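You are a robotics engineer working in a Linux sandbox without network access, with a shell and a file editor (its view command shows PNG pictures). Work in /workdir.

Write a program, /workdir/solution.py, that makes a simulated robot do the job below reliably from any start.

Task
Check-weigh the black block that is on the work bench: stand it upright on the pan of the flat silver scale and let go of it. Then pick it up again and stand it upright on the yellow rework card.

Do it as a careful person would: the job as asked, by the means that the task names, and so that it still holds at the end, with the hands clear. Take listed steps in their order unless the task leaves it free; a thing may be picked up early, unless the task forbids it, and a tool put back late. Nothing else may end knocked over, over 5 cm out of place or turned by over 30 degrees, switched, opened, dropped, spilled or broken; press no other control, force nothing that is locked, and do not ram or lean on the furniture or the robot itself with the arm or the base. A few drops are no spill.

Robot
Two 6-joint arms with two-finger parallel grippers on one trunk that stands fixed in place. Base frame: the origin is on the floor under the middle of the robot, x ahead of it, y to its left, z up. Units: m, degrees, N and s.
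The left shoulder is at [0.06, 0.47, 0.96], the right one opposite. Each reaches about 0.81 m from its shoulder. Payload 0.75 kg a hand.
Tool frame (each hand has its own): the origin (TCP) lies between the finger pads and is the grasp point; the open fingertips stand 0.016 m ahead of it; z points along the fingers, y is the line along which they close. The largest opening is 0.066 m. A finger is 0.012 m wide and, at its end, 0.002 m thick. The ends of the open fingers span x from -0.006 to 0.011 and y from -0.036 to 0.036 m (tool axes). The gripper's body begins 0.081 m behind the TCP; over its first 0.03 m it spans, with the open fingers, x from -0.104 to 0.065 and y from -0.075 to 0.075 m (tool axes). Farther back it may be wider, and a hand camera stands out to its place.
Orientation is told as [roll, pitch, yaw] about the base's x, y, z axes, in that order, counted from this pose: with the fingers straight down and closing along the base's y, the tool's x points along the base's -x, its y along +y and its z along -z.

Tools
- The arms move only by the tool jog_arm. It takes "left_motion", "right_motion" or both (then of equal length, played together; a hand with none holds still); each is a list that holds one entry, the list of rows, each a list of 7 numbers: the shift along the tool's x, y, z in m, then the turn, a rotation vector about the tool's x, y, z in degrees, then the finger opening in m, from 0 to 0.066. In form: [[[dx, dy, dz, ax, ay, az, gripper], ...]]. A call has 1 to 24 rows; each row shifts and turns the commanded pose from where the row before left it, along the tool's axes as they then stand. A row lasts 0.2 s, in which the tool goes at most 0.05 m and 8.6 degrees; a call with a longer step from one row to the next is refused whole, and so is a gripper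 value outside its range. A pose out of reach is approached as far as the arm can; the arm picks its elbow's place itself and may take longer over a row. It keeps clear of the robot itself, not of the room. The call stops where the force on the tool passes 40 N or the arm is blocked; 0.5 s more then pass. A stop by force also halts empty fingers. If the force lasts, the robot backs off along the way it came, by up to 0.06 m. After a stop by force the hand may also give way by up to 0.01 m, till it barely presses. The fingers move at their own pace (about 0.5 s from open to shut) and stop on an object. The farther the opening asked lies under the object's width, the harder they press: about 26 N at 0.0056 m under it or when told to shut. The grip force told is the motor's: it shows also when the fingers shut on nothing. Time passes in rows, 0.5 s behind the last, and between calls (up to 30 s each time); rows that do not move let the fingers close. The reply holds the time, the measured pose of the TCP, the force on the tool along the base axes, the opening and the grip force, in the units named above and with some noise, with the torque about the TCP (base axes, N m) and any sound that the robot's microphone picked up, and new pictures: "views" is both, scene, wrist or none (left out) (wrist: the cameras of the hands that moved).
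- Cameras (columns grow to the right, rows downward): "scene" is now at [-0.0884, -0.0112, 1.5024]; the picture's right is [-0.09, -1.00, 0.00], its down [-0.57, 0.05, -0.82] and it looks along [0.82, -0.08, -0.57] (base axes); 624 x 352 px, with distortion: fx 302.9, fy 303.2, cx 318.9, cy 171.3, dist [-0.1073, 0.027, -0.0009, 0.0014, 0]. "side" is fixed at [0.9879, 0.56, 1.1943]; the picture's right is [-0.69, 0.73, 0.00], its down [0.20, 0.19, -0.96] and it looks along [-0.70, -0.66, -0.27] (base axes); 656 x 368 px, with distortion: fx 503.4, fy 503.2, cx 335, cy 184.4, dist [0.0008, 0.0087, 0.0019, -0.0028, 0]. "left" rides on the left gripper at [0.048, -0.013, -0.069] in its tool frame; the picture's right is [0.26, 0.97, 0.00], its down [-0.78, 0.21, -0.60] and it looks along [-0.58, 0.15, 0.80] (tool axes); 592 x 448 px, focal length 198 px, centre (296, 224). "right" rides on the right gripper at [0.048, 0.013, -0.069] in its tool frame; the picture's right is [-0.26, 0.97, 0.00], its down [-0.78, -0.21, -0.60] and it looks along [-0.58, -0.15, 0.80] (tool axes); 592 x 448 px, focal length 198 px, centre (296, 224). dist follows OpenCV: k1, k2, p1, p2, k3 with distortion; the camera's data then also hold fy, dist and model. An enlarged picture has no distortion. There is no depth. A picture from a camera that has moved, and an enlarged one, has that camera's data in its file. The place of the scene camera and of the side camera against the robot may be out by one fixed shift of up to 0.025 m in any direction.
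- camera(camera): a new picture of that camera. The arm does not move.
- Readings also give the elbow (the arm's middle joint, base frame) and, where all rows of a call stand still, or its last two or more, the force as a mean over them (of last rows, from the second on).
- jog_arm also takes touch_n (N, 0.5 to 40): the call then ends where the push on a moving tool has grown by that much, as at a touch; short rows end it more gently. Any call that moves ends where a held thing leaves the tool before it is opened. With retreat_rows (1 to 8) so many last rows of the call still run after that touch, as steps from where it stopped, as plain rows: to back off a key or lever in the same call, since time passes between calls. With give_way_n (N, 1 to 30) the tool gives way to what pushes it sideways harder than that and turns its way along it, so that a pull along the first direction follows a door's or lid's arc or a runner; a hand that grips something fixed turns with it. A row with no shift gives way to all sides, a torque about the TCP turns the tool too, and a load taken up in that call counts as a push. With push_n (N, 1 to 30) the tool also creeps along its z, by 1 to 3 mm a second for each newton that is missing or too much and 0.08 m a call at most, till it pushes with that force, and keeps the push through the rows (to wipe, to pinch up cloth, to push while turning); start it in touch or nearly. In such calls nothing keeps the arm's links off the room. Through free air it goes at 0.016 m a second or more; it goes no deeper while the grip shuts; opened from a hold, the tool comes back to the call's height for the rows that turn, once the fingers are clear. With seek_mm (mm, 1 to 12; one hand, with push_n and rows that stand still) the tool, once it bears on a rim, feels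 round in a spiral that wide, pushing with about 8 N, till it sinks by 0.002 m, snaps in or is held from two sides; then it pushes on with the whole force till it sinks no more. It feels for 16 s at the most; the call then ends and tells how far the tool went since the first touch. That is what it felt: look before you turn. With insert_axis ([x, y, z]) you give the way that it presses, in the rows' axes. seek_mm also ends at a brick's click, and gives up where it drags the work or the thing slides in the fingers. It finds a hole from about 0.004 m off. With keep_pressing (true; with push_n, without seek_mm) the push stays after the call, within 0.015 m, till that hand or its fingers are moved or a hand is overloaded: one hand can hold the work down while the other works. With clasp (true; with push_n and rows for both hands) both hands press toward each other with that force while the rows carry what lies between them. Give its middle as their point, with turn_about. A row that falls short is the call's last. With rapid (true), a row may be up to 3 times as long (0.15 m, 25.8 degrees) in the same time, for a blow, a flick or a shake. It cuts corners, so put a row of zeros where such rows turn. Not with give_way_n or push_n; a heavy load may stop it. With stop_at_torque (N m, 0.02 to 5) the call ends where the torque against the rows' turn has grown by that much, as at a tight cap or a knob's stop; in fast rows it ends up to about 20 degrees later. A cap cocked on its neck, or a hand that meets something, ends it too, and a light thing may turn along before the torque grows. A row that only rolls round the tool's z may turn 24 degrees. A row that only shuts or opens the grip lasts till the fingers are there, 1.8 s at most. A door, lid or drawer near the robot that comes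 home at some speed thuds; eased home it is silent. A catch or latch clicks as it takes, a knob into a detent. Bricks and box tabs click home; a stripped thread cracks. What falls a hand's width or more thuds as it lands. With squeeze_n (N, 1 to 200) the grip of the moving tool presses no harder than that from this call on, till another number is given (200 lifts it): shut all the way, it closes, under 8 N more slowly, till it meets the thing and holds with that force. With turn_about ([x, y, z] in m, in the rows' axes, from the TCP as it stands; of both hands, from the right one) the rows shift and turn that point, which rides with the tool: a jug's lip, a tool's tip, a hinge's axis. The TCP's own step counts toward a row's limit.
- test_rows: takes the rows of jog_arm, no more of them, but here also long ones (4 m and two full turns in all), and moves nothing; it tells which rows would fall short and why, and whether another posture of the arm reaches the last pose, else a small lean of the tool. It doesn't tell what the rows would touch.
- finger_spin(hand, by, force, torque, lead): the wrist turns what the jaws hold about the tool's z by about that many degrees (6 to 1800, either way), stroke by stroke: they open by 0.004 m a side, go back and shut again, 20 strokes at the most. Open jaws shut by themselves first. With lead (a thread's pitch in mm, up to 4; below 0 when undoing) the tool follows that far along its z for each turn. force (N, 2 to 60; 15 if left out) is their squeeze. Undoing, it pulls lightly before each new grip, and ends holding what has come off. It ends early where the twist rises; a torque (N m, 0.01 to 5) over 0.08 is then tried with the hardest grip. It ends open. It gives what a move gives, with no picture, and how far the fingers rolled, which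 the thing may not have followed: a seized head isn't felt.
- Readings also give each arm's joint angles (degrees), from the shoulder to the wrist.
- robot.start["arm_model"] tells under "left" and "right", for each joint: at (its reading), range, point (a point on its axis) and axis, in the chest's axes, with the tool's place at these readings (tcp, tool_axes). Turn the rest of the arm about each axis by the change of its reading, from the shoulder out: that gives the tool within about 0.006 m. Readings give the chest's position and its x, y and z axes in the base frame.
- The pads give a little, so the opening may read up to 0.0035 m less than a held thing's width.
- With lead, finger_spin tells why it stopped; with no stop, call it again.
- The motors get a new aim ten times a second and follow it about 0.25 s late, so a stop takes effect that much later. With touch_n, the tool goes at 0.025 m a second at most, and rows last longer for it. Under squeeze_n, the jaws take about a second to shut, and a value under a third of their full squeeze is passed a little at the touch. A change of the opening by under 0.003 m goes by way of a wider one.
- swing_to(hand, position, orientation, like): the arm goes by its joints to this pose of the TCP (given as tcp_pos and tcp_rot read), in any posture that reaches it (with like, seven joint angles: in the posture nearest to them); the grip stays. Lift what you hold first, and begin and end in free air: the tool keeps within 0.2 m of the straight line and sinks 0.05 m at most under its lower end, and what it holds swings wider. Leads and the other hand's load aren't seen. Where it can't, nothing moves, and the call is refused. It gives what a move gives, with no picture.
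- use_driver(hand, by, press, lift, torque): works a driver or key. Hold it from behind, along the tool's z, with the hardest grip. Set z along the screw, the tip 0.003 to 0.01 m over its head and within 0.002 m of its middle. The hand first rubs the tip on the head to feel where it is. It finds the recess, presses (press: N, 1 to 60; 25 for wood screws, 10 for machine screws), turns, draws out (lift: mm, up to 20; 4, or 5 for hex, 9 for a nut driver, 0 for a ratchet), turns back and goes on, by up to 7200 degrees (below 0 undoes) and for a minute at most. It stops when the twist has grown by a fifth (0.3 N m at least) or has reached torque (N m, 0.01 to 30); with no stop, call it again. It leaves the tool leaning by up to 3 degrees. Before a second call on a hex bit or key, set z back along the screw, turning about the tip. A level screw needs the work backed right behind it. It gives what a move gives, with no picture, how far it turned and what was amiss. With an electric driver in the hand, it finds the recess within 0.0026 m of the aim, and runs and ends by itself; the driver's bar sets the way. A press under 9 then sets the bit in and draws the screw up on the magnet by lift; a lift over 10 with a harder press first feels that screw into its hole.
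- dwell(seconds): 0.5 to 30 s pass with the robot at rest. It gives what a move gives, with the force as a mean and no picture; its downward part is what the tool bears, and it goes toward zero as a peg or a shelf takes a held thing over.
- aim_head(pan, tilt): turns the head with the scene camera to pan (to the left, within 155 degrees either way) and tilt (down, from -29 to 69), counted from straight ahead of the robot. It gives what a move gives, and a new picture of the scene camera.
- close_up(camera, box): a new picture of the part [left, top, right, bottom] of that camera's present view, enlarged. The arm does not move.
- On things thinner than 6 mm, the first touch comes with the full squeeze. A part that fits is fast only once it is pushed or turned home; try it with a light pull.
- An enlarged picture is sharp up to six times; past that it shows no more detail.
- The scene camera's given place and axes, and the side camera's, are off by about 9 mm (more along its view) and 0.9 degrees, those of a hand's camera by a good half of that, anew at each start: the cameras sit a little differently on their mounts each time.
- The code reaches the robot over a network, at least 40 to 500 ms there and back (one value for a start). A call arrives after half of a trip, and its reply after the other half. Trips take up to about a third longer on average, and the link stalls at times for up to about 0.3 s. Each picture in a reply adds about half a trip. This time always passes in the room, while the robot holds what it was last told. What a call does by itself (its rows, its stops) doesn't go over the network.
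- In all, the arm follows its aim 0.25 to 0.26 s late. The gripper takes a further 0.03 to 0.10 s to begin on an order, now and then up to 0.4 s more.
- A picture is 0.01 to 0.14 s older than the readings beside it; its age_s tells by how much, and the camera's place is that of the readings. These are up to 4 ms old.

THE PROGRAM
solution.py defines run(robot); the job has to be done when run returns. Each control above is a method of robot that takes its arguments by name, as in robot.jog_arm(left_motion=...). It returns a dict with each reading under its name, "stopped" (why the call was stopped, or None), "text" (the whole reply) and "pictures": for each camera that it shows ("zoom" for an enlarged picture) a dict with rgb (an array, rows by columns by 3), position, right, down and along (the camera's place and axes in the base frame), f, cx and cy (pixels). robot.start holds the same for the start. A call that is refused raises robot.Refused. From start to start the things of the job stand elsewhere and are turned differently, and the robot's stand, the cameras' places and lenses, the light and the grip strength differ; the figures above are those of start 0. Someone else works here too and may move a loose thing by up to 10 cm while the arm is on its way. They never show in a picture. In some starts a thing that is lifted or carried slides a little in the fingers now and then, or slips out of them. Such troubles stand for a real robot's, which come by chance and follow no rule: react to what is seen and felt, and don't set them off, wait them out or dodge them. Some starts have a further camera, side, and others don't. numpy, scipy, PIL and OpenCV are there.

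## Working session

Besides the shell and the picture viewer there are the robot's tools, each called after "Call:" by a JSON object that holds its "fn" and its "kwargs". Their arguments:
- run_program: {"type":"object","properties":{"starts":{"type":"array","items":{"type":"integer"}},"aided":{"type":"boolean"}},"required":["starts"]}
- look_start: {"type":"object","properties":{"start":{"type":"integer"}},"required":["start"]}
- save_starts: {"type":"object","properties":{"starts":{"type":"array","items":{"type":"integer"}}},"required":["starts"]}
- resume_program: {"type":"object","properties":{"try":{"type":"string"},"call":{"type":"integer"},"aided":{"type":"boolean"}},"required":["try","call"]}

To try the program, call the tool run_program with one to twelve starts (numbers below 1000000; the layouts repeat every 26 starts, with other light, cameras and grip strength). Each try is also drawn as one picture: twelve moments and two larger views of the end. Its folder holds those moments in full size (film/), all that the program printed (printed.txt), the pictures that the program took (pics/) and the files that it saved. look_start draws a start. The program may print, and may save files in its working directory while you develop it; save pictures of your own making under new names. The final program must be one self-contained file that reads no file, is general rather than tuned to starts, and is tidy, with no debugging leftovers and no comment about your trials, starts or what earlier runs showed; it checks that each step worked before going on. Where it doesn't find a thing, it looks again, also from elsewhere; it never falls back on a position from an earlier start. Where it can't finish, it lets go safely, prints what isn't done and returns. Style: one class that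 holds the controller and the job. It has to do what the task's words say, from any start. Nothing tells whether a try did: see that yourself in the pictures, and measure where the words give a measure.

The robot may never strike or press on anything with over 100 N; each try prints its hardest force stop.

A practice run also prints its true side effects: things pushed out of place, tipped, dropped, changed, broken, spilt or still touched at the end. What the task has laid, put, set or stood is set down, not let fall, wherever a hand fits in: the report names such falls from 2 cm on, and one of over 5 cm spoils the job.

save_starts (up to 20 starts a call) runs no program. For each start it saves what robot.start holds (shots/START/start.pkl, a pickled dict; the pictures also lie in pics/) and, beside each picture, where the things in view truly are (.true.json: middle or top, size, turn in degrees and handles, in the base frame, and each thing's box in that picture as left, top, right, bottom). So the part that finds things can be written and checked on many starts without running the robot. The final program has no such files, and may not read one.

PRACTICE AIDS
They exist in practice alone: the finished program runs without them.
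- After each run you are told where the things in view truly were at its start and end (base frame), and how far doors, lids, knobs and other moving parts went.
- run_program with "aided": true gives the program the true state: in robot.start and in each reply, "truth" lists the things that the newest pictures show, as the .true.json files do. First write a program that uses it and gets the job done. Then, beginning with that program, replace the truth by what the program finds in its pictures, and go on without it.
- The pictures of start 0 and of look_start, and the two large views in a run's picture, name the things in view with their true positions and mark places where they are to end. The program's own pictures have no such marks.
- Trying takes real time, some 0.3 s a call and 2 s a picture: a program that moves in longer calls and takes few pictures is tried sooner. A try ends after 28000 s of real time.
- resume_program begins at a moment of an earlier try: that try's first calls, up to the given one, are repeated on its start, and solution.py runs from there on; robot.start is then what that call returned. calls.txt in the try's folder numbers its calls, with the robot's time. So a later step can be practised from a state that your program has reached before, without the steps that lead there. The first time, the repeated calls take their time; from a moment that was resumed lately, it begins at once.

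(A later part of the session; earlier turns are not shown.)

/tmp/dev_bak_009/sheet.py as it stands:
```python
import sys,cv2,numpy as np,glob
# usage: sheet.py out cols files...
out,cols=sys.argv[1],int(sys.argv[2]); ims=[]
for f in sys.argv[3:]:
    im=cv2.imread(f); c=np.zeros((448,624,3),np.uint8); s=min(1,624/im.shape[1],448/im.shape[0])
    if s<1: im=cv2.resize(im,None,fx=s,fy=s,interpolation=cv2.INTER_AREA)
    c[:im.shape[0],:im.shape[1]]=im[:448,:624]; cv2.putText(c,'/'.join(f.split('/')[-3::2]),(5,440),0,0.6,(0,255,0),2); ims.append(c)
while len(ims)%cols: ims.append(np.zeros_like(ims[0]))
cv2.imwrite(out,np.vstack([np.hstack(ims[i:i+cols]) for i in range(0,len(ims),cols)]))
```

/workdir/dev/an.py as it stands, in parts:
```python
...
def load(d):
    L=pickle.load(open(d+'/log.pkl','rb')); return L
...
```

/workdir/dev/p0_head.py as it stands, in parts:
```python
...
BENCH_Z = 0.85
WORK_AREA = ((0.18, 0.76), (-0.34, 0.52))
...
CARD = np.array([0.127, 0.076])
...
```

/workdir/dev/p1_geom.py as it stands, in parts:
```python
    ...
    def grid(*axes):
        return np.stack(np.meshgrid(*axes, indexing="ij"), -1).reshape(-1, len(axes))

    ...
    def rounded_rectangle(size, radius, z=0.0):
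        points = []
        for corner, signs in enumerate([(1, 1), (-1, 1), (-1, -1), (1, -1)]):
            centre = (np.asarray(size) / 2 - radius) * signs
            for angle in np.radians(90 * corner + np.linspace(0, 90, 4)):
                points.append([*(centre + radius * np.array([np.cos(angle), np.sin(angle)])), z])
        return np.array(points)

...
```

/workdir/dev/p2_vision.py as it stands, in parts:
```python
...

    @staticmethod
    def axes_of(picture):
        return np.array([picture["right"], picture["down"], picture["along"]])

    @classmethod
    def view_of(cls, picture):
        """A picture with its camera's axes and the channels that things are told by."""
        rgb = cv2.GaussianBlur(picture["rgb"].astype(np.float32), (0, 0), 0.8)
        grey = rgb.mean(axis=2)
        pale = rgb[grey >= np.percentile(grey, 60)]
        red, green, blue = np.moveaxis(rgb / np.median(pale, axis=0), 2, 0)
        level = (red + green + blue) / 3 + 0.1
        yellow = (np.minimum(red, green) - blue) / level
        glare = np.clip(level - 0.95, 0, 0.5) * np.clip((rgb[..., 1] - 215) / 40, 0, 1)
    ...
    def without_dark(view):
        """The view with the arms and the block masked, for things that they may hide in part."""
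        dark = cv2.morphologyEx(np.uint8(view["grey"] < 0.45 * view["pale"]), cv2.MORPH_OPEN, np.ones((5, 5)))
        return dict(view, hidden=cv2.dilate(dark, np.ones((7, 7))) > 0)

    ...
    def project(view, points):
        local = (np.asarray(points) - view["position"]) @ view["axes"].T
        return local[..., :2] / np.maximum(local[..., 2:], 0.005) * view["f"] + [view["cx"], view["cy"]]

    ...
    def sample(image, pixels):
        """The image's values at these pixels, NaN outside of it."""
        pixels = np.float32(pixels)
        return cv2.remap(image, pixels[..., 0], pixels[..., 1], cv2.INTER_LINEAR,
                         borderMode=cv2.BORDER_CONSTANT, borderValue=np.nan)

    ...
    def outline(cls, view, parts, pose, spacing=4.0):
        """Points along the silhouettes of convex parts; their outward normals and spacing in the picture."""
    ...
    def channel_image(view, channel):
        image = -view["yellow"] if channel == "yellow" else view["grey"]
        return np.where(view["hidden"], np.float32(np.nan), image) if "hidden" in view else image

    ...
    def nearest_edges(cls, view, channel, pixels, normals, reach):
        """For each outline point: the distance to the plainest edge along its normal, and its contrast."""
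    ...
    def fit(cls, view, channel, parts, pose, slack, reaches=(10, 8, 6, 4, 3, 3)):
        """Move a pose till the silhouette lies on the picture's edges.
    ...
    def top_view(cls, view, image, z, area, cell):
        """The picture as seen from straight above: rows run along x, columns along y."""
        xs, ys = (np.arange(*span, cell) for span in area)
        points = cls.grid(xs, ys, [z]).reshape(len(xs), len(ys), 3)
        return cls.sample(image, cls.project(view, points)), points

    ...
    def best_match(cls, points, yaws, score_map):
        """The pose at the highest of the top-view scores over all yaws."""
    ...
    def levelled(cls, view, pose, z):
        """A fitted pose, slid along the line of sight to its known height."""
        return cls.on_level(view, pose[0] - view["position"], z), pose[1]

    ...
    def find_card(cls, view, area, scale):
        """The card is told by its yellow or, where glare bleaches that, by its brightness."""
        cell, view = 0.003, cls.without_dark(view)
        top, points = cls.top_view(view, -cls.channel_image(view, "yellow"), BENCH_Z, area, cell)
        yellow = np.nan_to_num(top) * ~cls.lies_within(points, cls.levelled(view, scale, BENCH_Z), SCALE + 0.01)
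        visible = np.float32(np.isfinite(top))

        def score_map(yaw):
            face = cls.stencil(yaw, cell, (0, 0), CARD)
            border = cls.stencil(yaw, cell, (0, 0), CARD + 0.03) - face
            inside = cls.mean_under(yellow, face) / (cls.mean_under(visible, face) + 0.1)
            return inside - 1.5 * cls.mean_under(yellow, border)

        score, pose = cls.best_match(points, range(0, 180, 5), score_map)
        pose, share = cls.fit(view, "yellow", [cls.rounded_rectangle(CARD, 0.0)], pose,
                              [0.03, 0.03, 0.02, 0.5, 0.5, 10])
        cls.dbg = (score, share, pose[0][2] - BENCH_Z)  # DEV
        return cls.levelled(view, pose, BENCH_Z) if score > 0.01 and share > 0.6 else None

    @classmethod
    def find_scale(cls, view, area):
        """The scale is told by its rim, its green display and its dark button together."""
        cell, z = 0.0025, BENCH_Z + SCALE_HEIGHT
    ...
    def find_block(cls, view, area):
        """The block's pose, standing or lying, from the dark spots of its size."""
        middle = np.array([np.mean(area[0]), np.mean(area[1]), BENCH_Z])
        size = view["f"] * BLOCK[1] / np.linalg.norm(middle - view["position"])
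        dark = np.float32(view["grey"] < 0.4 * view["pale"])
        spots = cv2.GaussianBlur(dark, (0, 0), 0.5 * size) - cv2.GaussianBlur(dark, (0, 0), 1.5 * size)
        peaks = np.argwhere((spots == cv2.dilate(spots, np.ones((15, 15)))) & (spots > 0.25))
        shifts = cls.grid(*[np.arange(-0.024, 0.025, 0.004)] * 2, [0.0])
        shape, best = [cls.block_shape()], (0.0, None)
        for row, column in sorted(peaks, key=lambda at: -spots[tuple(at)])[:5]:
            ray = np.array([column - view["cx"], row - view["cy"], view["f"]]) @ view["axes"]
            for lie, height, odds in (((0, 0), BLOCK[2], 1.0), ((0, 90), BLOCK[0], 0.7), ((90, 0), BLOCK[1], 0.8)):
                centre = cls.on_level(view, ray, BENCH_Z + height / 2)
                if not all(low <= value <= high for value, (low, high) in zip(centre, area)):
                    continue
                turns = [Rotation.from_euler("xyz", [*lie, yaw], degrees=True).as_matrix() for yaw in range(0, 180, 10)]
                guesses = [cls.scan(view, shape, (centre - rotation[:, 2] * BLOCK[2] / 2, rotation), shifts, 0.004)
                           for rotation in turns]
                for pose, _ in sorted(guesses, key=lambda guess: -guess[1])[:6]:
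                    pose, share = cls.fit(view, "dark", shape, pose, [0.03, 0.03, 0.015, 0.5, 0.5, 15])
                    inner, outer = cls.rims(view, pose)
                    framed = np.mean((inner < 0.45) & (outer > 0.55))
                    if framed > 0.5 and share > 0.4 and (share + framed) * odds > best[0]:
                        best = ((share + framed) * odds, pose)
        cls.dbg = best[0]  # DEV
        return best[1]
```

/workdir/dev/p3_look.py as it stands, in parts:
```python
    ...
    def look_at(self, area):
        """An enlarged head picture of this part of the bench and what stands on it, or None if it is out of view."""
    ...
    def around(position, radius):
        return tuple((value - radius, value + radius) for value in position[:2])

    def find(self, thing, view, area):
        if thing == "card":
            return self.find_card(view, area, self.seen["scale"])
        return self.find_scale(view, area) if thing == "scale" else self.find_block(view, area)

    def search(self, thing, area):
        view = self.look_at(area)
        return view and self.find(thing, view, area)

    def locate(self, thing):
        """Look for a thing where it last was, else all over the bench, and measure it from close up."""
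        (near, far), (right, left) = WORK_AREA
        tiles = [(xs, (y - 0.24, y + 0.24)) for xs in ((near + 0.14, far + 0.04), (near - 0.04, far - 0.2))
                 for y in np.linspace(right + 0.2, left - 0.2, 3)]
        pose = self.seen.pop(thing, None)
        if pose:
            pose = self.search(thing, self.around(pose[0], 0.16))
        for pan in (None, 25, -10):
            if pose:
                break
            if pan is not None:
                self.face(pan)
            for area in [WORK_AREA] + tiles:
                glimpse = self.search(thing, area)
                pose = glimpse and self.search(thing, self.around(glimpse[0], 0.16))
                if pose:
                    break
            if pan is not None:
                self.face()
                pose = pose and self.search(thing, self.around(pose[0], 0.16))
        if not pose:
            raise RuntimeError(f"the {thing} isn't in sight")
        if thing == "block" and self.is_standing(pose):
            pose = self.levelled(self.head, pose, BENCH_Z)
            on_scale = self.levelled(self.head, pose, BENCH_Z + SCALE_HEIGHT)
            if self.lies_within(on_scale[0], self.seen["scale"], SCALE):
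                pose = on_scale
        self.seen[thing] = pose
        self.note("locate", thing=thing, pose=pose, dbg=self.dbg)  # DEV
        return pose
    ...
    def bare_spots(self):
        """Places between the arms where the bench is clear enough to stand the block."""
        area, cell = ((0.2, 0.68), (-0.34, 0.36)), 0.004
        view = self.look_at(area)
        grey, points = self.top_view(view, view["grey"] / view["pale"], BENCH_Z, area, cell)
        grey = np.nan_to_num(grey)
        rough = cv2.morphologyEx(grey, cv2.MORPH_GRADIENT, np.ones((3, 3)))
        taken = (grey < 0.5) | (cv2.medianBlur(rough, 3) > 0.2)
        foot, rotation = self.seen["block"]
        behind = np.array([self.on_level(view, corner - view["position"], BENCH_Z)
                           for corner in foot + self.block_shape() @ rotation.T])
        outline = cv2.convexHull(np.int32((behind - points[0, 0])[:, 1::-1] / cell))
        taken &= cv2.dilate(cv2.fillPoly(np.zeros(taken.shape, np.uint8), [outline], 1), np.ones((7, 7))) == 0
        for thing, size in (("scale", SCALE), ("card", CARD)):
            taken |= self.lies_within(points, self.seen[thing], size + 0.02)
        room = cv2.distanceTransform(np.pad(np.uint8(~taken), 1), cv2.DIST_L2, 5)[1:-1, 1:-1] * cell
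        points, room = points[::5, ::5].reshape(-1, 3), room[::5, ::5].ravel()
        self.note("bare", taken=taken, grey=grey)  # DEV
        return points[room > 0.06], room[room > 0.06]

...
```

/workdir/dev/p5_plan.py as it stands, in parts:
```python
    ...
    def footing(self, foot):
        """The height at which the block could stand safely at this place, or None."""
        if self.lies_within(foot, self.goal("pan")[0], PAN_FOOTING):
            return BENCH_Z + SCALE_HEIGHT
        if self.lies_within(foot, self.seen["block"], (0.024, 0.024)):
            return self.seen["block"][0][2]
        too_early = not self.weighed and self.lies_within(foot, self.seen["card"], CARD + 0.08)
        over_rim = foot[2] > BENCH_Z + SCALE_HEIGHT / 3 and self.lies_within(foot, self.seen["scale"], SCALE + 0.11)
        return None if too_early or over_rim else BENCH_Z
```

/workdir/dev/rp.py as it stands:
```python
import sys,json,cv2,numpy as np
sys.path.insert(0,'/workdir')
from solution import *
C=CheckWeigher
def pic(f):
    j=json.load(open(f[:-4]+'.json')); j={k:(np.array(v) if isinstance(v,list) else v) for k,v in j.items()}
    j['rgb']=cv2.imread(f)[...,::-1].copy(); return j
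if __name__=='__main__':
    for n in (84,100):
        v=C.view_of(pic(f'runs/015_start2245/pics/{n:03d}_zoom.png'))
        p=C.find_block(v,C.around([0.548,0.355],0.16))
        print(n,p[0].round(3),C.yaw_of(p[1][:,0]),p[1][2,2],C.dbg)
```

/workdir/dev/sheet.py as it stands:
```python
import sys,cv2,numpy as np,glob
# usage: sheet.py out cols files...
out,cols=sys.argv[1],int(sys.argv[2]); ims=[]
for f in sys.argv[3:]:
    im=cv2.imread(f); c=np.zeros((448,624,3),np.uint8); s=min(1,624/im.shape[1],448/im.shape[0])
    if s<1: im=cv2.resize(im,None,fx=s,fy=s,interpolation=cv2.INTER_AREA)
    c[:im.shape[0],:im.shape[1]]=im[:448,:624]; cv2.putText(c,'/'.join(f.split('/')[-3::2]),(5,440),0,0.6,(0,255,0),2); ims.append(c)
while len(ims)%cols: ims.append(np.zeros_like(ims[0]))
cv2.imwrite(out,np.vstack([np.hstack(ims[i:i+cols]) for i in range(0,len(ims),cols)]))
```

```bash
cd /workdir && cat > dev/fp3.py <<'E'
import sys,glob,numpy as np,json,pickle
sys.path.insert(0,'/workdir'); sys.path.insert(0,'/workdir/dev')
from rp import *
res=pickle.load(open('dev/fp2.pkl','rb'))
rows=[]
for r in res:
    if r['pose'] is None: continue
    v=C.without_dark(C.view_of(pic(r['f']))); pose=r['pose']
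    pts,nor,_=C.outline(v,[C.rounded_rectangle(CARD,0.)],pose)
    off,plain,seen=C.nearest_edges(v,'yellow',C.project(v,pts),nor,3)
    on=(plain>.25)&(np.abs(off)<1.5)
    loc=(pts-pose[0])@pose[1]; q=loc[:,:2]/CARD*2
    side=np.where(np.abs(q[:,0])>np.abs(q[:,1]),q[:,0]>0,2+(q[:,1]>0))
    sides=sorted(on[side==k].mean() for k in range(4))
    face=pose[0]+C.grid(np.linspace(-.055,.055,12),np.linspace(-.03,.03,7),[0])@pose[1].T
    y=-C.sample(C.channel_image(v,'yellow'),C.project(v,face)[None])[0]
    ring=pts+(pts-pose[0])*.25
    yo=-C.sample(C.channel_image(v,'yellow'),C.project(v,ring)[None])[0]
    true=np.linalg.norm(pose[0][:2]-r['card'][:2])<.04
    rows.append((true,r['foc'],*r['dbg'][:2],on.mean(),*sides,np.isfinite(y).mean(),np.nanpercentile(y,25),np.nanmedian(y),np.nanmedian(yo),r['f'],pose[0][:2].round(2)))
pickle.dump(rows,open('dev/fp3.pkl','wb'))
names='score share support s0 s1 s2 s3 vis y25 y50 yout'.split()
for true in (1,0):
  for lo,hi in ((0,600),(600,9999)):
    a=np.array([r[2:13] for r in rows if r[0]==true and lo<r[1]<hi],float)
    print('true' if true else 'false',lo,len(a))
    for q in (0,1,5,50,95,100): print('  %3d'%q,' '.join('%s %.3f'%(n,x) for n,x in zip(names,np.nanpercentile(a,q,axis=0))))
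print([ (r['f'][5:],round(r['foc']),np.round(r['dbg'][:2],2).tolist()) for r in res if r['aimed'] and r['pose'] is None and '019_start4056' not in r['f']])
E
python3 dev/fp3.py 2>&1 | cut -c1-2500
```

```text
numpy/lib/_nanfunctions_impl.py:1406: RuntimeWarning: All-NaN slice encountered
  return _nanquantile_unchecked(
/workdir/dev/fp3.py:20: RuntimeWarning: All-NaN slice encountered
  rows.append((true,r['foc'],*r['dbg'][:2],on.mean(),*sides,np.isfinite(y).mean(),np.nanpercentile(y,25),np.nanmedian(y),np.nanmedian(yo),r['f'],pose[0][:2].round(2)))
true 0 124
    0 score 0.055 share 0.696 support 0.447 s0 0.000 s1 0.111 s2 0.500 s3 1.000 vis 0.286 y25 0.086 y50 0.098 yout 0.000
    1 score 0.055 share 0.739 support 0.447 s0 0.019 s1 0.162 s2 0.500 s3 1.000 vis 0.286 y25 0.087 y50 0.100 yout 0.000
    5 score 0.065 share 0.953 support 0.726 s0 0.224 s1 0.461 s2 0.925 s3 1.000 vis 0.857 y25 0.111 y50 0.133 yout 0.000
   50 score 0.234 share 1.000 support 1.000 s0 1.000 s1 1.000 s2 1.000 s3 1.000 vis 1.000 y25 0.298 y50 0.328 yout 0.004
   95 score 0.339 share 1.000 support 1.000 s0 1.000 s1 1.000 s2 1.000 s3 1.000 vis 1.000 y25 0.412 y50 0.471 yout 0.015
  100 score 0.366 share 1.000 support 1.000 s0 1.000 s1 1.000 s2 1.000 s3 1.000 vis 1.000 y25 0.438 y50 0.498 yout 0.020
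true 600 257
    0 score 0.063 share 0.757 support 0.040 s0 0.000 s1 0.000 s2 0.038 s3 0.077 vis 0.202 y25 0.085 y50 0.095 yout 0.000
    1 score 0.069 share 0.903 support 0.047 s0 0.000 s1 0.000 s2 0.039 s3 0.137 vis 0.321 y25 0.104 y50 0.124 yout 0.000
    5 score 0.119 share 0.969 support 0.410 s0 0.000 s1 0.000 s2 0.303 s3 0.822 vis 0.367 y25 0.162 y50 0.172 yout 0.000
   50 score 0.216 share 1.000 support 0.732 s0 0.348 s1 0.704 s2 1.000 s3 1.000 vis 0.607 y25 0.300 y50 0.300 yout 0.002
   95 score 0.308 share 1.000 support 1.000 s0 1.000 s1 1.000 s2 1.000 s3 1.000 vis 1.000 y25 0.382 y50 0.393 yout 0.012
  100 score 0.366 share 1.000 support 1.000 s0 1.000 s1 1.000 s2 1.000 s3 1.000 vis 1.000 y25 0.473 y50 0.480 yout 0.023
false 0 44
    0 score 0.010 share 0.609 support 0.141 s0 0.000 s1 0.000 s2 0.000 s3 0.450 vis 0.000 y25 0.000 y50 0.005 yout 0.000
    1 score 0.011 share 0.609 support 0.142 s0 0.000 s1 0.000 s2 0.000 s3 0.472 vis 0.000 y25 0.000 y50 0.005 yout 0.000
    5 score 0.011 share 0.616 support 0.152 s0 0.000 s1 0.000 s2 0.000 s3 0.617 vis 0.000 y25 0.000 y50 0.022 yout 0.000
   50 score 0.019 share 0.818 support 0.264 s0 0.000 s1 0.000 s2 0.000 s3 0.889 vis 0.143 y25 0.038 y50 0.044 yout 0.006
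   95 score 0.052 share 0.938 support 0.374 s0 0.000 s1 0.219 s2 0.300 s3 1.000 vis 0.589 y25 0.058 y50 0.097 yout 0.022
  100 score 0.095 share 0.950 support 0.394 s0 0.000 s1 0.300 s2 0.444 s3 1.000 vis 0.762 y25 0.167 y50 0.245 yout 0.042
false 600 24
    0 score 0.012 share 0.607 support 0.159 s0 0.000 s1 0.000 s2 0.000 s3 0.514 vis 0.083 y25 0.000 y50 0.000 yout 0.000
    1 score 0.012 share 0.611 support 0.163 s0 0.000 s1 0.000 s2 0.000 s3 0.551 vis 0.092 y25 0.000 y50 0.000 yout 0.000
    5 score 0.013 share 0.629 support 0.181 s0 0.000 s1 0.000 s2 0.000 s3 0.677 vis 0.121 y25 0.000 y50 0.000 yout 0.000
   50 score 0.023 share 0.846 support 0.307 s0 0.000 s1 0.000 s2 0.037 s3 1.000 vis 0.167 y25 0.038 y50 0.044 yout 0.007
   95 score 0.119 share 1.000 support 0.762 s0 0.350 s1 0.977 s2 1.000 s3 1.000 vis 0.544 y25 0.160 y50 0.166 yout 0.015
  100 score 0.122 share 1.000 support 0.776 s0 0.352 s1 1.000 s2 1.000 s3 1.000 vis 0.964 y25 0.163 y50 0.168 yout 0.027
[('019_start4029/pics/184_zoom.png', 454, [0.06, 0.52])]
```

```bash
cd /workdir && python3 - <<'E'
import pickle,numpy as np
rows=pickle.load(open('dev/fp3.pkl','rb'))
print('score share support s0 s1 s2 s3 vis y25 y50 yout')
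for r in rows:
    if (r[0] and r[4]<.56) or (not r[0] and (r[4]>.36 or r[2]>.04)): print(r[0],round(r[1]),np.round(r[2:13],2).tolist(),r[13][5:],r[14])
E
```

```text
score share support s0 s1 s2 s3 vis y25 y50 yout
True 480 [0.18, 1.0, 0.45, 0.24, 0.29, 0.5, 1.0, 0.29, 0.21, 0.26, 0.0] 015_start2002/pics/007_zoom.png [0.56 0.06]
True 480 [0.18, 1.0, 0.45, 0.24, 0.29, 0.5, 1.0, 0.29, 0.22, 0.26, 0.0] 015_start2002/pics/009_zoom.png [0.56 0.06]
True 480 [0.18, 1.0, 0.45, 0.24, 0.29, 0.5, 1.0, 0.29, 0.21, 0.26, 0.0] 015_start2002/pics/012_zoom.png [0.56 0.06]
True 1266 [0.21, 1.0, 0.37, 0.0, 0.05, 0.16, 1.0, 0.51, 0.3, 0.3, 0.0] 015_start2029/pics/226_zoom.png [ 0.59 -0.04]
True 1266 [0.2, 1.0, 0.39, 0.0, 0.11, 0.23, 1.0, 0.5, 0.3, 0.3, 0.0] 015_start2029/pics/230_zoom.png [ 0.59 -0.04]
True 1266 [0.2, 1.0, 0.45, 0.0, 0.18, 0.34, 1.0, 0.43, 0.3, 0.3, 0.0] 015_start2029/pics/250_zoom.png [ 0.59 -0.04]
True 1266 [0.2, 1.0, 0.45, 0.0, 0.18, 0.34, 1.0, 0.43, 0.3, 0.3, 0.0] 015_start2029/pics/251_zoom.png [ 0.59 -0.04]
True 1102 [0.28, 1.0, 0.27, 0.13, 0.16, 0.23, 0.52, 1.0, 0.38, 0.38, 0.0] 015_start2056/pics/013_zoom.png [0.48 0.01]
True 1102 [0.28, 1.0, 0.28, 0.09, 0.19, 0.23, 0.55, 1.0, 0.38, 0.38, 0.0] 015_start2056/pics/085_zoom.png [0.48 0.01]
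True 1102 [0.21, 1.0, 0.47, 0.0, 0.32, 0.73, 0.74, 0.42, 0.3, 0.3, 0.0] 015_start2056/pics/130_zoom.png [0.48 0.01]
False 480 [0.05, 0.65, 0.38, 0.0, 0.2, 0.3, 0.91, 0.38, 0.0, 0.0, 0.01] 015_start2245/pics/007_zoom.png [ 0.68 -0.21]
True 1111 [0.18, 0.93, 0.51, 0.04, 0.28, 0.69, 1.0, 0.39, 0.29, 0.3, 0.0] 015_start2245/pics/144_zoom.png [0.47 0.09]
True 1111 [0.19, 0.95, 0.52, 0.04, 0.28, 0.72, 1.0, 0.45, 0.3, 0.3, 0.0] 015_start2245/pics/147_zoom.png [0.47 0.09]
False 480 [0.04, 0.62, 0.37, 0.0, 0.3, 0.3, 0.88, 0.76, 0.01, 0.02, 0.01] 015_start2299/pics/007_zoom.png [0.78 0.53]
True 944 [0.23, 1.0, 0.43, 0.0, 0.2, 0.38, 0.84, 0.6, 0.3, 0.3, 0.01] 017_start3056/pics/187_zoom.png [ 0.48 -0.13]
True 944 [0.23, 1.0, 0.42, 0.0, 0.0, 0.34, 0.84, 0.57, 0.3, 0.34, 0.0] 017_start3056/pics/211_zoom.png [ 0.49 -0.13]
True 944 [0.23, 1.0, 0.42, 0.0, 0.0, 0.34, 0.84, 0.57, 0.3, 0.33, 0.01] 017_start3056/pics/212_zoom.png [ 0.49 -0.13]
True 1103 [0.24, 1.0, 0.51, 0.0, 0.48, 0.52, 1.0, 0.44, 0.3, 0.32, 0.01] 017_start3083/pics/187_zoom.png [ 0.58 -0.06]
True 1023 [0.22, 1.0, 0.48, 0.0, 0.19, 0.44, 0.97, 0.6, 0.3, 0.3, 0.01] 017_start3218/pics/198_zoom.png [ 0.54 -0.09]
True 1023 [0.21, 1.0, 0.47, 0.0, 0.06, 0.33, 0.97, 0.51, 0.3, 0.3, 0.01] 017_start3218/pics/219_zoom.png [ 0.54 -0.09]
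True 1023 [0.21, 1.0, 0.46, 0.0, 0.06, 0.33, 0.95, 0.51, 0.3, 0.3, 0.01] 017_start3218/pics/220_zoom.png [ 0.54 -0.09]
False 453 [0.05, 0.78, 0.38, 0.0, 0.22, 0.33, 0.9, 0.49, 0.0, 0.02, 0.04] 017_start3245/pics/007_zoom.png [ 0.69 -0.14]
True 1120 [0.19, 1.0, 0.55, 0.0, 0.19, 0.96, 1.0, 0.36, 0.3, 0.3, 0.0] 017_start3299/pics/239_zoom.png [0.59 0.02]
False 454 [0.05, 0.86, 0.31, 0.0, 0.0, 0.0, 1.0, 0.24, 0.05, 0.06, 0.01] 019_start4029/pics/007_zoom.png [0.28 0.28]
False 830 [0.05, 0.79, 0.31, 0.0, 0.0, 0.0, 1.0, 0.26, 0.05, 0.06, 0.01] 019_start4029/pics/010_zoom.png [0.28 0.28]
True 1150 [0.17, 0.91, 0.29, 0.0, 0.0, 0.35, 0.56, 0.67, 0.21, 0.29, 0.02] 019_start4029/pics/229_zoom.png [ 0.61 -0.01]
True 1150 [0.16, 0.93, 0.25, 0.0, 0.0, 0.06, 0.74, 0.46, 0.26, 0.3, 0.02] 019_start4029/pics/241_zoom.png [ 0.61 -0.01]
True 1150 [0.14, 0.98, 0.37, 0.0, 0.05, 0.29, 0.85, 0.39, 0.19, 0.23, 0.01] 019_start4029/pics/267_zoom.png [ 0.6  -0.01]
True 1150 [0.14, 0.94, 0.38, 0.0, 0.05, 0.29, 0.88, 0.39, 0.19, 0.22, 0.01] 019_start4029/pics/268_zoom.png [ 0.6  -0.01]
False 1286 [0.11, 0.61, 0.52, 0.09, 0.13, 0.88, 1.0, 0.96, 0.13, 0.16, 0.0] 019_start4056/pics/014_zoom.png [ 0.87 -0.34]
False 424 [0.06, 0.74, 0.39, 0.0, 0.25, 0.44, 0.88, 0.71, 0.0, 0.0, 0.0] 019_start4056/pics/031_zoom.png [ 0.7  -0.17]
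False 735 [0.05, 0.67, 0.43, 0.0, 0.0, 0.71, 1.0, 0.49, 0.0, 0.0, 0.03] 019_start4056/pics/033_zoom.png [ 0.75 -0.15]
True 925 [0.21, 1.0, 0.52, 0.0, 0.26, 0.75, 1.0, 0.42, 0.3, 0.3, 0.0] 019_start4110/pics/133_zoom.png [ 0.45 -0.01]
True 965 [0.06, 0.94, 0.5, 0.13, 0.58, 0.62, 0.65, 1.0, 0.09, 0.1, 0.01] 019_start4137/pics/078_zoom.png [ 0.5  -0.15]
True 828 [0.28, 1.0, 0.45, 0.0, 0.07, 0.75, 1.0, 0.51, 0.35, 0.36, 0.0] 019_start4164/pics/188_zoom.png [ 0.51 -0.22]
True 928 [0.2, 1.0, 0.56, 0.05, 0.22, 0.89, 1.0, 0.39, 0.3, 0.3, 0.0] 019_start4191/pics/234_zoom.png [ 0.46 -0.08]
True 1107 [0.18, 1.0, 0.04, 0.0, 0.04, 0.04, 0.08, 1.0, 0.25, 0.26, 0.01] 019_start4218/pics/012_zoom.png [ 0.58 -0.06]
True 1095 [0.17, 1.0, 0.05, 0.0, 0.0, 0.04, 0.15, 1.0, 0.26, 0.26, 0.01] 019_start4218/pics/065_zoom.png [ 0.58 -0.06]
True 1095 [0.18, 1.0, 0.04, 0.0, 0.0, 0.08, 0.08, 1.0, 0.26, 0.26, 0.01] 019_start4218/pics/135_zoom.png [ 0.58 -0.06]
True 1095 [0.18, 1.0, 0.04, 0.0, 0.0, 0.04, 0.12, 1.0, 0.26, 0.27, 0.01] 019_start4218/pics/181_zoom.png [ 0.58 -0.06]
True 1095 [0.18, 1.0, 0.05, 0.0, 0.0, 0.04, 0.15, 1.0, 0.25, 0.27, 0.01] 019_start4218/pics/250_zoom.png [ 0.58 -0.06]
True 1095 [0.2, 1.0, 0.48, 0.0, 0.23, 0.62, 1.0, 0.43, 0.3, 0.3, 0.01] 019_start4218/pics/289_zoom.png [ 0.58 -0.06]
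True 1095 [0.18, 0.97, 0.44, 0.0, 0.35, 0.67, 0.69, 0.4, 0.3, 0.31, 0.01] 019_start4218/pics/309_zoom.png [ 0.58 -0.06]
True 1095 [0.18, 0.97, 0.43, 0.0, 0.38, 0.54, 0.73, 0.4, 0.3, 0.32, 0.01] 019_start4218/pics/310_zoom.png [ 0.58 -0.06]
True 1020 [0.2, 1.0, 0.42, 0.0, 0.0, 0.22, 0.95, 0.58, 0.3, 0.3, 0.0] 019_start4245/pics/238_zoom.png [ 0.52 -0.06]
True 1020 [0.21, 1.0, 0.44, 0.0, 0.0, 0.31, 0.95, 0.55, 0.3, 0.3, 0.0] 019_start4245/pics/257_zoom.png [ 0.53 -0.06]
True 1020 [0.21, 1.0, 0.44, 0.0, 0.0, 0.31, 0.95, 0.55, 0.3, 0.3, 0.0] 019_start4245/pics/259_zoom.png [ 0.53 -0.06]
False 453 [0.1, 0.62, 0.22, 0.0, 0.0, 0.25, 0.67, 0.61, 0.17, 0.25, 0.04] 019_start4272/pics/007_zoom.png [0.93 0.5 ]
True 2291 [0.13, 1.0, 0.48, 0.1, 0.17, 0.38, 0.88, 0.48, 0.17, 0.17, 0.01] 020_start4056/pics/012_zoom.png [0.51 0.06]
False 909 [0.11, 1.0, 0.76, 0.33, 1.0, 1.0, 1.0, 0.51, 0.16, 0.17, 0.01] 020_start4056/pics/016_zoom.png [0.5  0.05]
False 1112 [0.11, 1.0, 0.75, 0.35, 0.85, 1.0, 1.0, 0.51, 0.16, 0.16, 0.01] 020_start4056/pics/017_zoom.png [0.5  0.05]
False 1390 [0.12, 1.0, 0.68, 0.35, 0.4, 1.0, 1.0, 0.52, 0.16, 0.16, 0.01] 020_start4056/pics/018_zoom.png [0.5  0.05]
False 1679 [0.12, 1.0, 0.51, 0.1, 0.26, 0.35, 1.0, 0.52, 0.16, 0.16, 0.01] 020_start4056/pics/019_zoom.png [0.5  0.05]
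False 2124 [0.12, 1.0, 0.45, 0.0, 0.0, 0.35, 1.0, 0.55, 0.16, 0.16, 0.01] 020_start4056/pics/020_zoom.png [0.5  0.05]
False 1536 [0.12, 1.0, 0.55, 0.21, 0.36, 0.37, 1.0, 0.52, 0.16, 0.16, 0.01] 020_start4056/pics/021_zoom.png [0.5  0.05]
False 1039 [0.11, 1.0, 0.78, 0.35, 1.0, 1.0, 1.0, 0.51, 0.16, 0.17, 0.01] 020_start4056/pics/022_zoom.png [0.5  0.05]
```

```bash
cd /workdir && python3 - <<'E'
import pickle,numpy as np,sys
sys.path.insert(0,'dev')
from rp import *
rows=pickle.load(open('dev/fp3.pkl','rb'))
best={}
for r in rows:
    true=r[0] or ('020_' in r[13])
    if not true or r[1]<600: continue
    P=pic(r[13]); px=C.project(dict(P,axes=C.axes_of(P)),np.array([*r[14],.85]))
    if abs(px[0]-312)<40 and abs(px[1]-190)<40: best.setdefault(r[13].split('/')[1],[]).append((r[2],r[3],r[10]))
a=sorted((np.min(v,axis=0).round(3).tolist(),k,len(v)) for k,v in best.items())
for x in a[:10]: print(x)
print(sorted((round(x[0][1],2),x[1]) for x in a)[:5])
print('false, by score'); 
for r in sorted([r for r in rows if not r[0] and '020_' not in r[13]],key=lambda r:-r[2])[:12]: print(np.round([r[2],r[3],r[10]],3),r[14],r[13][5:])
print('wide true')
for r in sorted([r for r in rows if r[0] and r[1]<600],key=lambda r:r[2])[:14]: print(np.round([r[2],r[3],r[10]],3),r[14],r[13][5:])
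E
```

```text
([0.063, 0.94, 0.085], '019_start4137', 7)
([0.067, 0.757, 0.103], '019_start4029', 8)
([0.113, 0.989, 0.157], '020_start4056', 14)
([0.114, 1.0, 0.146], '015_start2218', 8)
([0.121, 1.0, 0.167], '017_start3218', 6)
([0.138, 1.0, 0.178], '015_start2137', 9)
([0.146, 1.0, 0.191], '017_start3002', 6)
([0.174, 0.969, 0.254], '019_start4218', 8)
([0.177, 1.0, 0.241], '015_start2164', 8)
([0.179, 0.934, 0.246], '015_start2245', 7)
[(0.76, '019_start4029'), (0.92, '019_start4164'), (0.93, '015_start2245'), (0.94, '019_start4137'), (0.97, '017_start3083')]
false, by score
[0.105 0.607 0.132] [ 0.87 -0.34] 019_start4056/pics/014_zoom.png
[0.095 0.615 0.167] [0.93 0.5 ] 019_start4272/pics/007_zoom.png
[0.059 0.737 0.   ] [ 0.7  -0.17] 019_start4056/pics/031_zoom.png
[0.053 0.786 0.051] [0.28 0.28] 019_start4029/pics/010_zoom.png
[0.052 0.778 0.   ] [ 0.69 -0.14] 017_start3245/pics/007_zoom.png
[0.049 0.65  0.   ] [ 0.68 -0.21] 015_start2245/pics/007_zoom.png
[0.048 0.667 0.   ] [ 0.75 -0.15] 019_start4056/pics/033_zoom.png
[0.047 0.857 0.049] [0.28 0.28] 019_start4029/pics/007_zoom.png
[0.039 0.619 0.007] [0.78 0.53] 015_start2299/pics/007_zoom.png
[0.039 0.923 0.046] [0.22 0.27] 017_start3299/pics/007_zoom.png
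[0.039 0.833 0.041] [0.22 0.27] 015_start2029/pics/007_zoom.png
[0.032 0.8   0.028] [0.2  0.27] 015_start2191/pics/007_zoom.png
wide true
[0.055 0.696 0.094] [ 0.5  -0.15] 019_start4137/pics/011_zoom.png
[0.055 0.739 0.091] [ 0.5  -0.15] 019_start4137/pics/007_zoom.png
[0.056 0.739 0.093] [ 0.5  -0.15] 019_start4137/pics/009_zoom.png
[0.06  0.911 0.086] [ 0.5  -0.15] 019_start4137/pics/014_zoom.png
[0.062 0.839 0.086] [ 0.5  -0.15] 019_start4137/pics/079_zoom.png
[0.065 0.977 0.111] [ 0.61 -0.01] 019_start4029/pics/007_zoom.png
[0.065 0.977 0.111] [ 0.61 -0.01] 019_start4029/pics/009_zoom.png
[0.065 0.977 0.112] [ 0.61 -0.01] 019_start4029/pics/011_zoom.png
[0.081 1.    0.118] [ 0.61 -0.01] 019_start4029/pics/126_zoom.png
[0.081 1.    0.122] [ 0.61 -0.01] 019_start4029/pics/188_zoom.png
[0.101 0.953 0.147] [ 0.6  -0.06] 019_start4002/pics/011_zoom.png
[0.102 0.953 0.148] [ 0.6  -0.06] 019_start4002/pics/007_zoom.png
[0.103 0.953 0.148] [ 0.6  -0.06] 019_start4002/pics/009_zoom.png
[0.119 1.    0.174] [ 0.54 -0.09] 017_start3218/pics/011_zoom.png
```

```bash
cd /workdir && cat > dev/fp4.py <<'E'
import sys,glob,numpy as np,json,pickle
sys.path.insert(0,'/workdir'); sys.path.insert(0,'/workdir/dev')
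from rp import *
res=pickle.load(open('dev/fp2.pkl','rb'))
rows=[]
for r in res:
    if r['pose'] is None: continue
    v=C.without_dark(C.view_of(pic(r['f']))); pose=r['pose']
    face=pose[0]+C.grid(*np.linspace(-.45*CARD,.45*CARD,15).T,[0])@pose[1].T
    y=-C.sample(C.channel_image(v,'yellow'),C.project(v,face)[None])[0]
    true=np.linalg.norm(pose[0][:2]-r['card'][:2])<.05
    rows.append((true,r['foc'],*r['dbg'][:2],*[np.mean(y>t) for t in (.05,.06,.07)],*[np.mean(y>t)/max(np.isfinite(y).mean(),.3) for t in (.05,.06,.07)],r['f'][5:],pose[0][:2].round(2)))
for k in (5,8):
  print('key',k)
  for r in sorted([r for r in rows if r[0]],key=lambda r:r[k])[:9]: print('T',np.round(r[1:10],2).tolist(),r[10],r[11])
  for r in sorted([r for r in rows if not r[0]],key=lambda r:-r[k])[:9]: print('F',np.round(r[1:10],2).tolist(),r[10],r[11])
E
python3 dev/fp4.py;  python3 dev/sheet.py /tmp/s.png 2 runs/019_start4137/pics/0{14,78}_zoom.png runs/019_start4029/pics/0{07,10}_zoom.png
```

```text
key 5
T [1155.6, 0.18, 1.0, 0.27, 0.27, 0.27, 0.9, 0.9, 0.9] 017_start3029/pics/238_zoom.png [ 0.63 -0.08]
T [1155.6, 0.18, 1.0, 0.27, 0.27, 0.27, 0.9, 0.9, 0.9] 017_start3029/pics/239_zoom.png [ 0.63 -0.08]
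T [480.2, 0.18, 1.0, 0.32, 0.32, 0.32, 1.0, 1.0, 1.0] 015_start2002/pics/007_zoom.png [0.56 0.06]
T [480.2, 0.18, 1.0, 0.32, 0.32, 0.32, 1.0, 1.0, 1.0] 015_start2002/pics/009_zoom.png [0.56 0.06]
T [480.2, 0.18, 1.0, 0.32, 0.32, 0.32, 1.0, 1.0, 1.0] 015_start2002/pics/012_zoom.png [0.56 0.06]
T [1119.7, 0.19, 1.0, 0.33, 0.33, 0.33, 0.95, 0.95, 0.95] 017_start3299/pics/260_zoom.png [0.59 0.02]
T [1119.7, 0.19, 1.0, 0.33, 0.33, 0.33, 0.95, 0.95, 0.95] 017_start3299/pics/261_zoom.png [0.59 0.02]
T [1111.4, 0.18, 0.93, 0.34, 0.34, 0.34, 0.82, 0.82, 0.82] 015_start2245/pics/144_zoom.png [0.47 0.09]
T [1119.7, 0.19, 1.0, 0.34, 0.34, 0.34, 0.88, 0.88, 0.88] 017_start3299/pics/239_zoom.png [0.59 0.02]
F [1285.7, 0.11, 0.61, 0.82, 0.82, 0.81, 0.85, 0.85, 0.84] 019_start4056/pics/014_zoom.png [ 0.87 -0.34]
F [453.2, 0.1, 0.62, 0.53, 0.52, 0.51, 0.86, 0.84, 0.83] 019_start4272/pics/007_zoom.png [0.93 0.5 ]
F [424.2, 0.06, 0.74, 0.32, 0.31, 0.3, 0.44, 0.43, 0.42] 019_start4056/pics/031_zoom.png [ 0.7  -0.17]
F [480.3, 0.04, 0.62, 0.29, 0.28, 0.25, 0.38, 0.36, 0.33] 015_start2299/pics/007_zoom.png [0.78 0.53]
F [734.6, 0.05, 0.67, 0.18, 0.18, 0.18, 0.39, 0.38, 0.38] 019_start4056/pics/033_zoom.png [ 0.75 -0.15]
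F [453.0, 0.05, 0.78, 0.19, 0.17, 0.15, 0.42, 0.37, 0.33] 017_start3245/pics/007_zoom.png [ 0.69 -0.14]
F [830.5, 0.05, 0.79, 0.24, 0.12, 0.12, 0.77, 0.37, 0.37] 019_start4029/pics/010_zoom.png [0.28 0.28]
F [479.8, 0.05, 0.65, 0.11, 0.11, 0.1, 0.3, 0.3, 0.27] 015_start2245/pics/007_zoom.png [ 0.68 -0.21]
F [453.9, 0.05, 0.86, 0.19, 0.11, 0.09, 0.64, 0.36, 0.3] 019_start4029/pics/007_zoom.png [0.28 0.28]
key 8
T [1111.4, 0.18, 0.93, 0.34, 0.34, 0.34, 0.82, 0.82, 0.82] 015_start2245/pics/144_zoom.png [0.47 0.09]
T [1111.4, 0.19, 0.95, 0.4, 0.4, 0.4, 0.87, 0.87, 0.87] 015_start2245/pics/147_zoom.png [0.47 0.09]
T [1119.7, 0.19, 1.0, 0.34, 0.34, 0.34, 0.88, 0.88, 0.88] 017_start3299/pics/239_zoom.png [0.59 0.02]
T [1149.8, 0.07, 0.77, 0.91, 0.89, 0.88, 0.91, 0.89, 0.88] 019_start4029/pics/185_zoom.png [ 0.6  -0.01]
T [1149.8, 0.07, 0.76, 0.89, 0.89, 0.89, 0.89, 0.89, 0.89] 019_start4029/pics/183_zoom.png [ 0.6  -0.01]
T [1155.6, 0.18, 1.0, 0.27, 0.27, 0.27, 0.9, 0.9, 0.9] 017_start3029/pics/238_zoom.png [ 0.63 -0.08]
T [1155.6, 0.18, 1.0, 0.27, 0.27, 0.27, 0.9, 0.9, 0.9] 017_start3029/pics/239_zoom.png [ 0.63 -0.08]
T [1149.8, 0.07, 1.0, 0.91, 0.91, 0.9, 0.91, 0.91, 0.9] 019_start4029/pics/012_zoom.png [ 0.61 -0.01]
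T [1134.5, 0.07, 1.0, 0.91, 0.91, 0.9, 0.91, 0.91, 0.9] 019_start4029/pics/057_zoom.png [ 0.61 -0.01]
F [1285.7, 0.11, 0.61, 0.82, 0.82, 0.81, 0.85, 0.85, 0.84] 019_start4056/pics/014_zoom.png [ 0.87 -0.34]
F [453.2, 0.1, 0.62, 0.53, 0.52, 0.51, 0.86, 0.84, 0.83] 019_start4272/pics/007_zoom.png [0.93 0.5 ]
F [424.2, 0.06, 0.74, 0.32, 0.31, 0.3, 0.44, 0.43, 0.42] 019_start4056/pics/031_zoom.png [ 0.7  -0.17]
F [734.6, 0.05, 0.67, 0.18, 0.18, 0.18, 0.39, 0.38, 0.38] 019_start4056/pics/033_zoom.png [ 0.75 -0.15]
F [453.0, 0.05, 0.78, 0.19, 0.17, 0.15, 0.42, 0.37, 0.33] 017_start3245/pics/007_zoom.png [ 0.69 -0.14]
F [830.5, 0.05, 0.79, 0.24, 0.12, 0.12, 0.77, 0.37, 0.37] 019_start4029/pics/010_zoom.png [0.28 0.28]
F [480.3, 0.04, 0.62, 0.29, 0.28, 0.25, 0.38, 0.36, 0.33] 015_start2299/pics/007_zoom.png [0.78 0.53]
F [453.9, 0.05, 0.86, 0.19, 0.11, 0.09, 0.64, 0.36, 0.3] 019_start4029/pics/007_zoom.png [0.28 0.28]
F [453.5, 0.04, 0.92, 0.11, 0.1, 0.07, 0.37, 0.34, 0.24] 017_start3299/pics/007_zoom.png [0.22 0.27]
```

View /tmp/s.png

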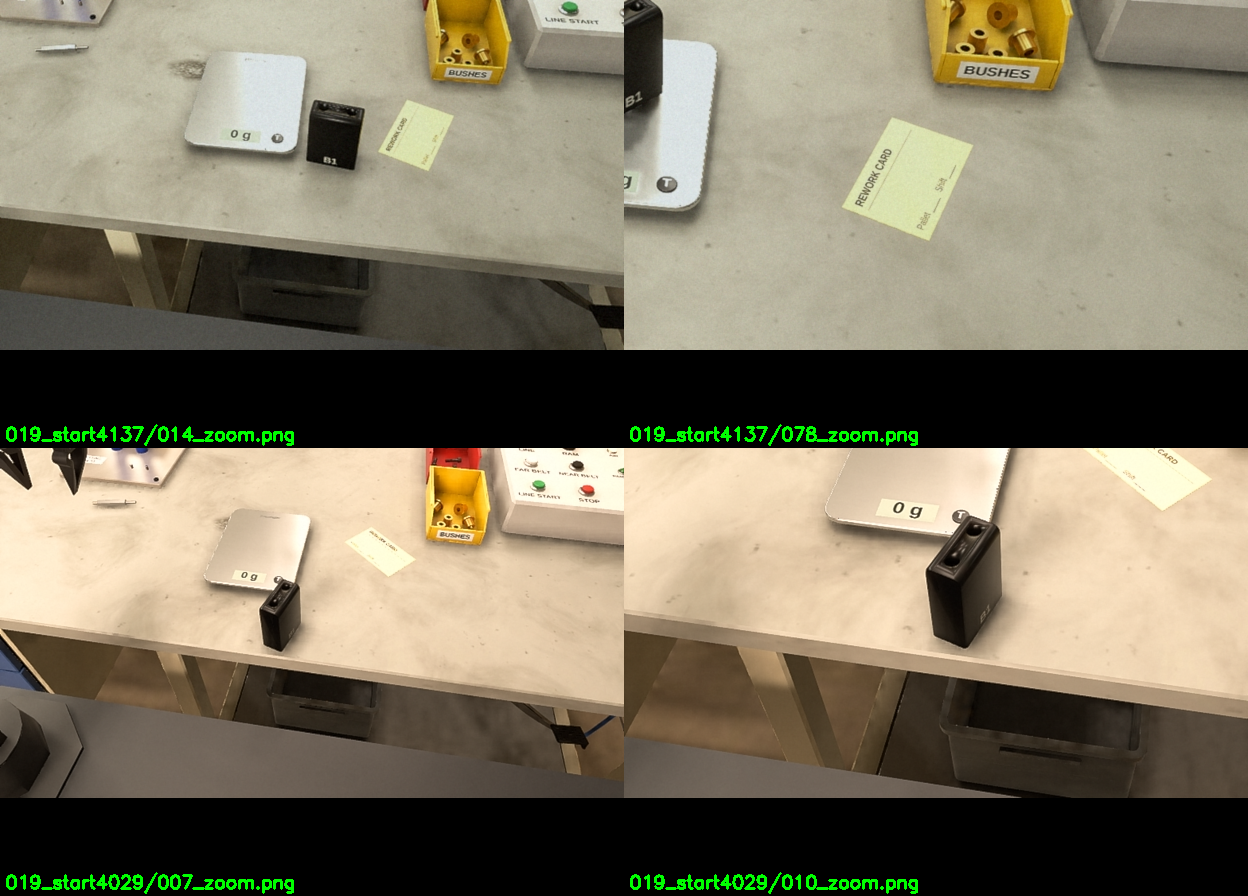

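```bash
cd /workdir && mkdir -p dev/src_v2 && cp dev/p[0-8]_*.py dev/src_v2/ && python3 - <<'E'
def sub(f,a,b):
    s=open(f).read(); assert s.count(a)==1,(f,a,s.count(a)); open(f,'w').write(s.replace(a,b))
sub('dev/p2_vision.py','''        score, pose = cls.best_match(points, range(0, 180, 5), score_map)
        pose, share = cls.fit(view, "yellow", [cls.rounded_rectangle(CARD, 0.0)], pose,
                              [0.03, 0.03, 0.02, 0.5, 0.5, 10])
        cls.dbg = (score, share, pose[0][2] - BENCH_Z)  # DEV
        return cls.levelled(view, pose, BENCH_Z) if score > 0.01 and share > 0.6 else None
''','''        score, pose = cls.best_match(points, range(0, 180, 5), score_map)
        pose, share = cls.fit(view, "yellow", [cls.rounded_rectangle(CARD, 0.0)], pose,
                              [0.03, 0.03, 0.02, 0.5, 0.5, 10])
        inside = pose[0] + cls.grid(*np.linspace(-0.45 * CARD, 0.45 * CARD, 15).T, [0.0]) @ pose[1].T
        tints = cls.sample(image, cls.project(view, inside)[None])
        filled = np.mean(tints > 0.06) / max(np.isfinite(tints).mean(), 0.3)
        cls.dbg = (score, share, filled)  # DEV
        return cls.levelled(view, pose, BENCH_Z) if score > 0.02 and share > 0.65 and filled > 0.6 else None
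''')
sub('dev/p2_vision.py','''        top, points = cls.top_view(view, -cls.channel_image(view, "yellow"), BENCH_Z, area, cell)
''','''        image = -cls.channel_image(view, "yellow")
        top, points = cls.top_view(view, image, BENCH_Z, area, cell)
''')
sub('dev/p3_look.py','''    def find(self, thing, view, area):''','''    @classmethod
    def tiles(cls, radius):
        """Overlapping squares that cover the work area, the middle ones first."""
        centres = cls.grid(*[np.linspace(low + 0.8 * radius, high - 0.8 * radius, int((high - low) / radius))
                             for low, high in WORK_AREA])
        order = np.argsort(np.linalg.norm(centres - centres.mean(axis=0), axis=1))
        return [cls.around(centre, radius) for centre in centres[order]]

    def find(self, thing, view, area):''')
s=open('dev/p3_look.py').read()
a=s.index('    def search(self'); b=s.index('        if not pose:\n            raise RuntimeError(f"the {thing} isn')
s=s[:a]+'''    def search(self, thing, area):
        view = self.look_at(area)
        pose = view and self.find(thing, view, area)
        return pose if pose and self.in_area(pose[0], WORK_AREA) else None

    def pin_down(self, thing, areas):
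        """Search these areas in turn, and measure what is glimpsed with it in the middle of a close picture."""
        for area in areas:
            glimpse = self.search(thing, area)
            for radius in (0.16, 0.12) if glimpse else ():
                pose = self.search(thing, self.around(glimpse[0], radius))
                if pose:
                    return pose
        return None

    def locate(self, thing):
        """Look for a thing where it last was, then all over the bench, then with the head turned.

        Each picture is exposed for what it shows, so small ones keep colours that wide ones bleach.
        """
        last = self.seen.pop(thing, None)
        everywhere = [WORK_AREA] + self.tiles(0.24) + self.tiles(0.14)
        pose = self.pin_down(thing, ([self.around(last[0], 0.16)] if last else []) + everywhere)
        for pan in (25, -10):
            if not pose:
                self.face(pan)
                glimpse = self.pin_down(thing, everywhere)
                self.face()
                pose = glimpse and self.pin_down(thing, [self.around(glimpse[0], radius) for radius in (0.16, 0.12)])
'''+s[b:]
open('dev/p3_look.py','w').write(s)
sub('dev/p1_geom.py','''    @staticmethod
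    def lies_within(''','''    @staticmethod
    def in_area(position, area):
        return all(low <= value <= high for value, (low, high) in zip(position, area))

    @staticmethod
    def lies_within(''')
sub('dev/p2_vision.py','if not all(low <= value <= high for value, (low, high) in zip(centre, area)):','if not cls.in_area(centre, area):')
sub('dev/p3_look.py','''            taken |= self.lies_within(points, self.seen[thing], size + 0.02)
''','''            taken |= thing in self.seen and self.lies_within(points, self.seen[thing], size + 0.02)
''')
sub('dev/p5_plan.py','''too_early = not self.weighed and self.lies_within(foot, self.seen["card"], CARD + 0.08)''','''too_early = not self.weighed and "card" in self.seen and self.lies_within(foot, self.seen["card"], CARD + 0.08)''')
E
sed -n '/def work/,/def run/p' dev/p6_job.py; cat dev/p7_dev.py
```

```text
    def work(self):
        """Look, carry the block one stage on, and look again, till it has stood on the pan and stands on the card."""
        for hand in SHOULDERS:
            self.attempt(self.park, hand, tries=3)
        self.face()
        for _ in range(MOST_CARRIES):
            for thing in ("scale", "block", "card"):
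                self.locate(thing)
            if self.let_go and self.weighed and self.stands_on("card"):
                return
            self.weighed |= self.let_go and self.stands_on("pan")
            name = "card" if self.weighed else "pan"
            if not self.is_standing(self.seen["block"]):
                raise RuntimeError("the block has fallen over")
            hand, lean, grip_heading, heading, spot = self.plan(name)
            if self.attempt(self.pick, hand, lean, grip_heading):
                self.failed_grips = []
                self.attempt(self.carry, hand, name, heading, spot)
            else:
                self.failed_grips.append((hand, lean))
            self.clear(hand)
        raise RuntimeError("too many tries have failed")

    def run(self):
    # DEV
    log = []  # DEV
    dbg = None  # DEV
    # DEV
    def record(self, name, arguments, reply):  # DEV
        self.log.append((name, arguments, reply))  # DEV
    # DEV
    def note(self, kind, **data):  # DEV
        if "view" in data: data["view"] = {k: v for k, v in data["view"].items() if k in ("position", "axes", "f", "cx", "cy")}  # DEV
        self.log.append(("note:" + kind, data, {"aims": dict(self.aims), "time": self.readings["time"]}))  # DEV
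```

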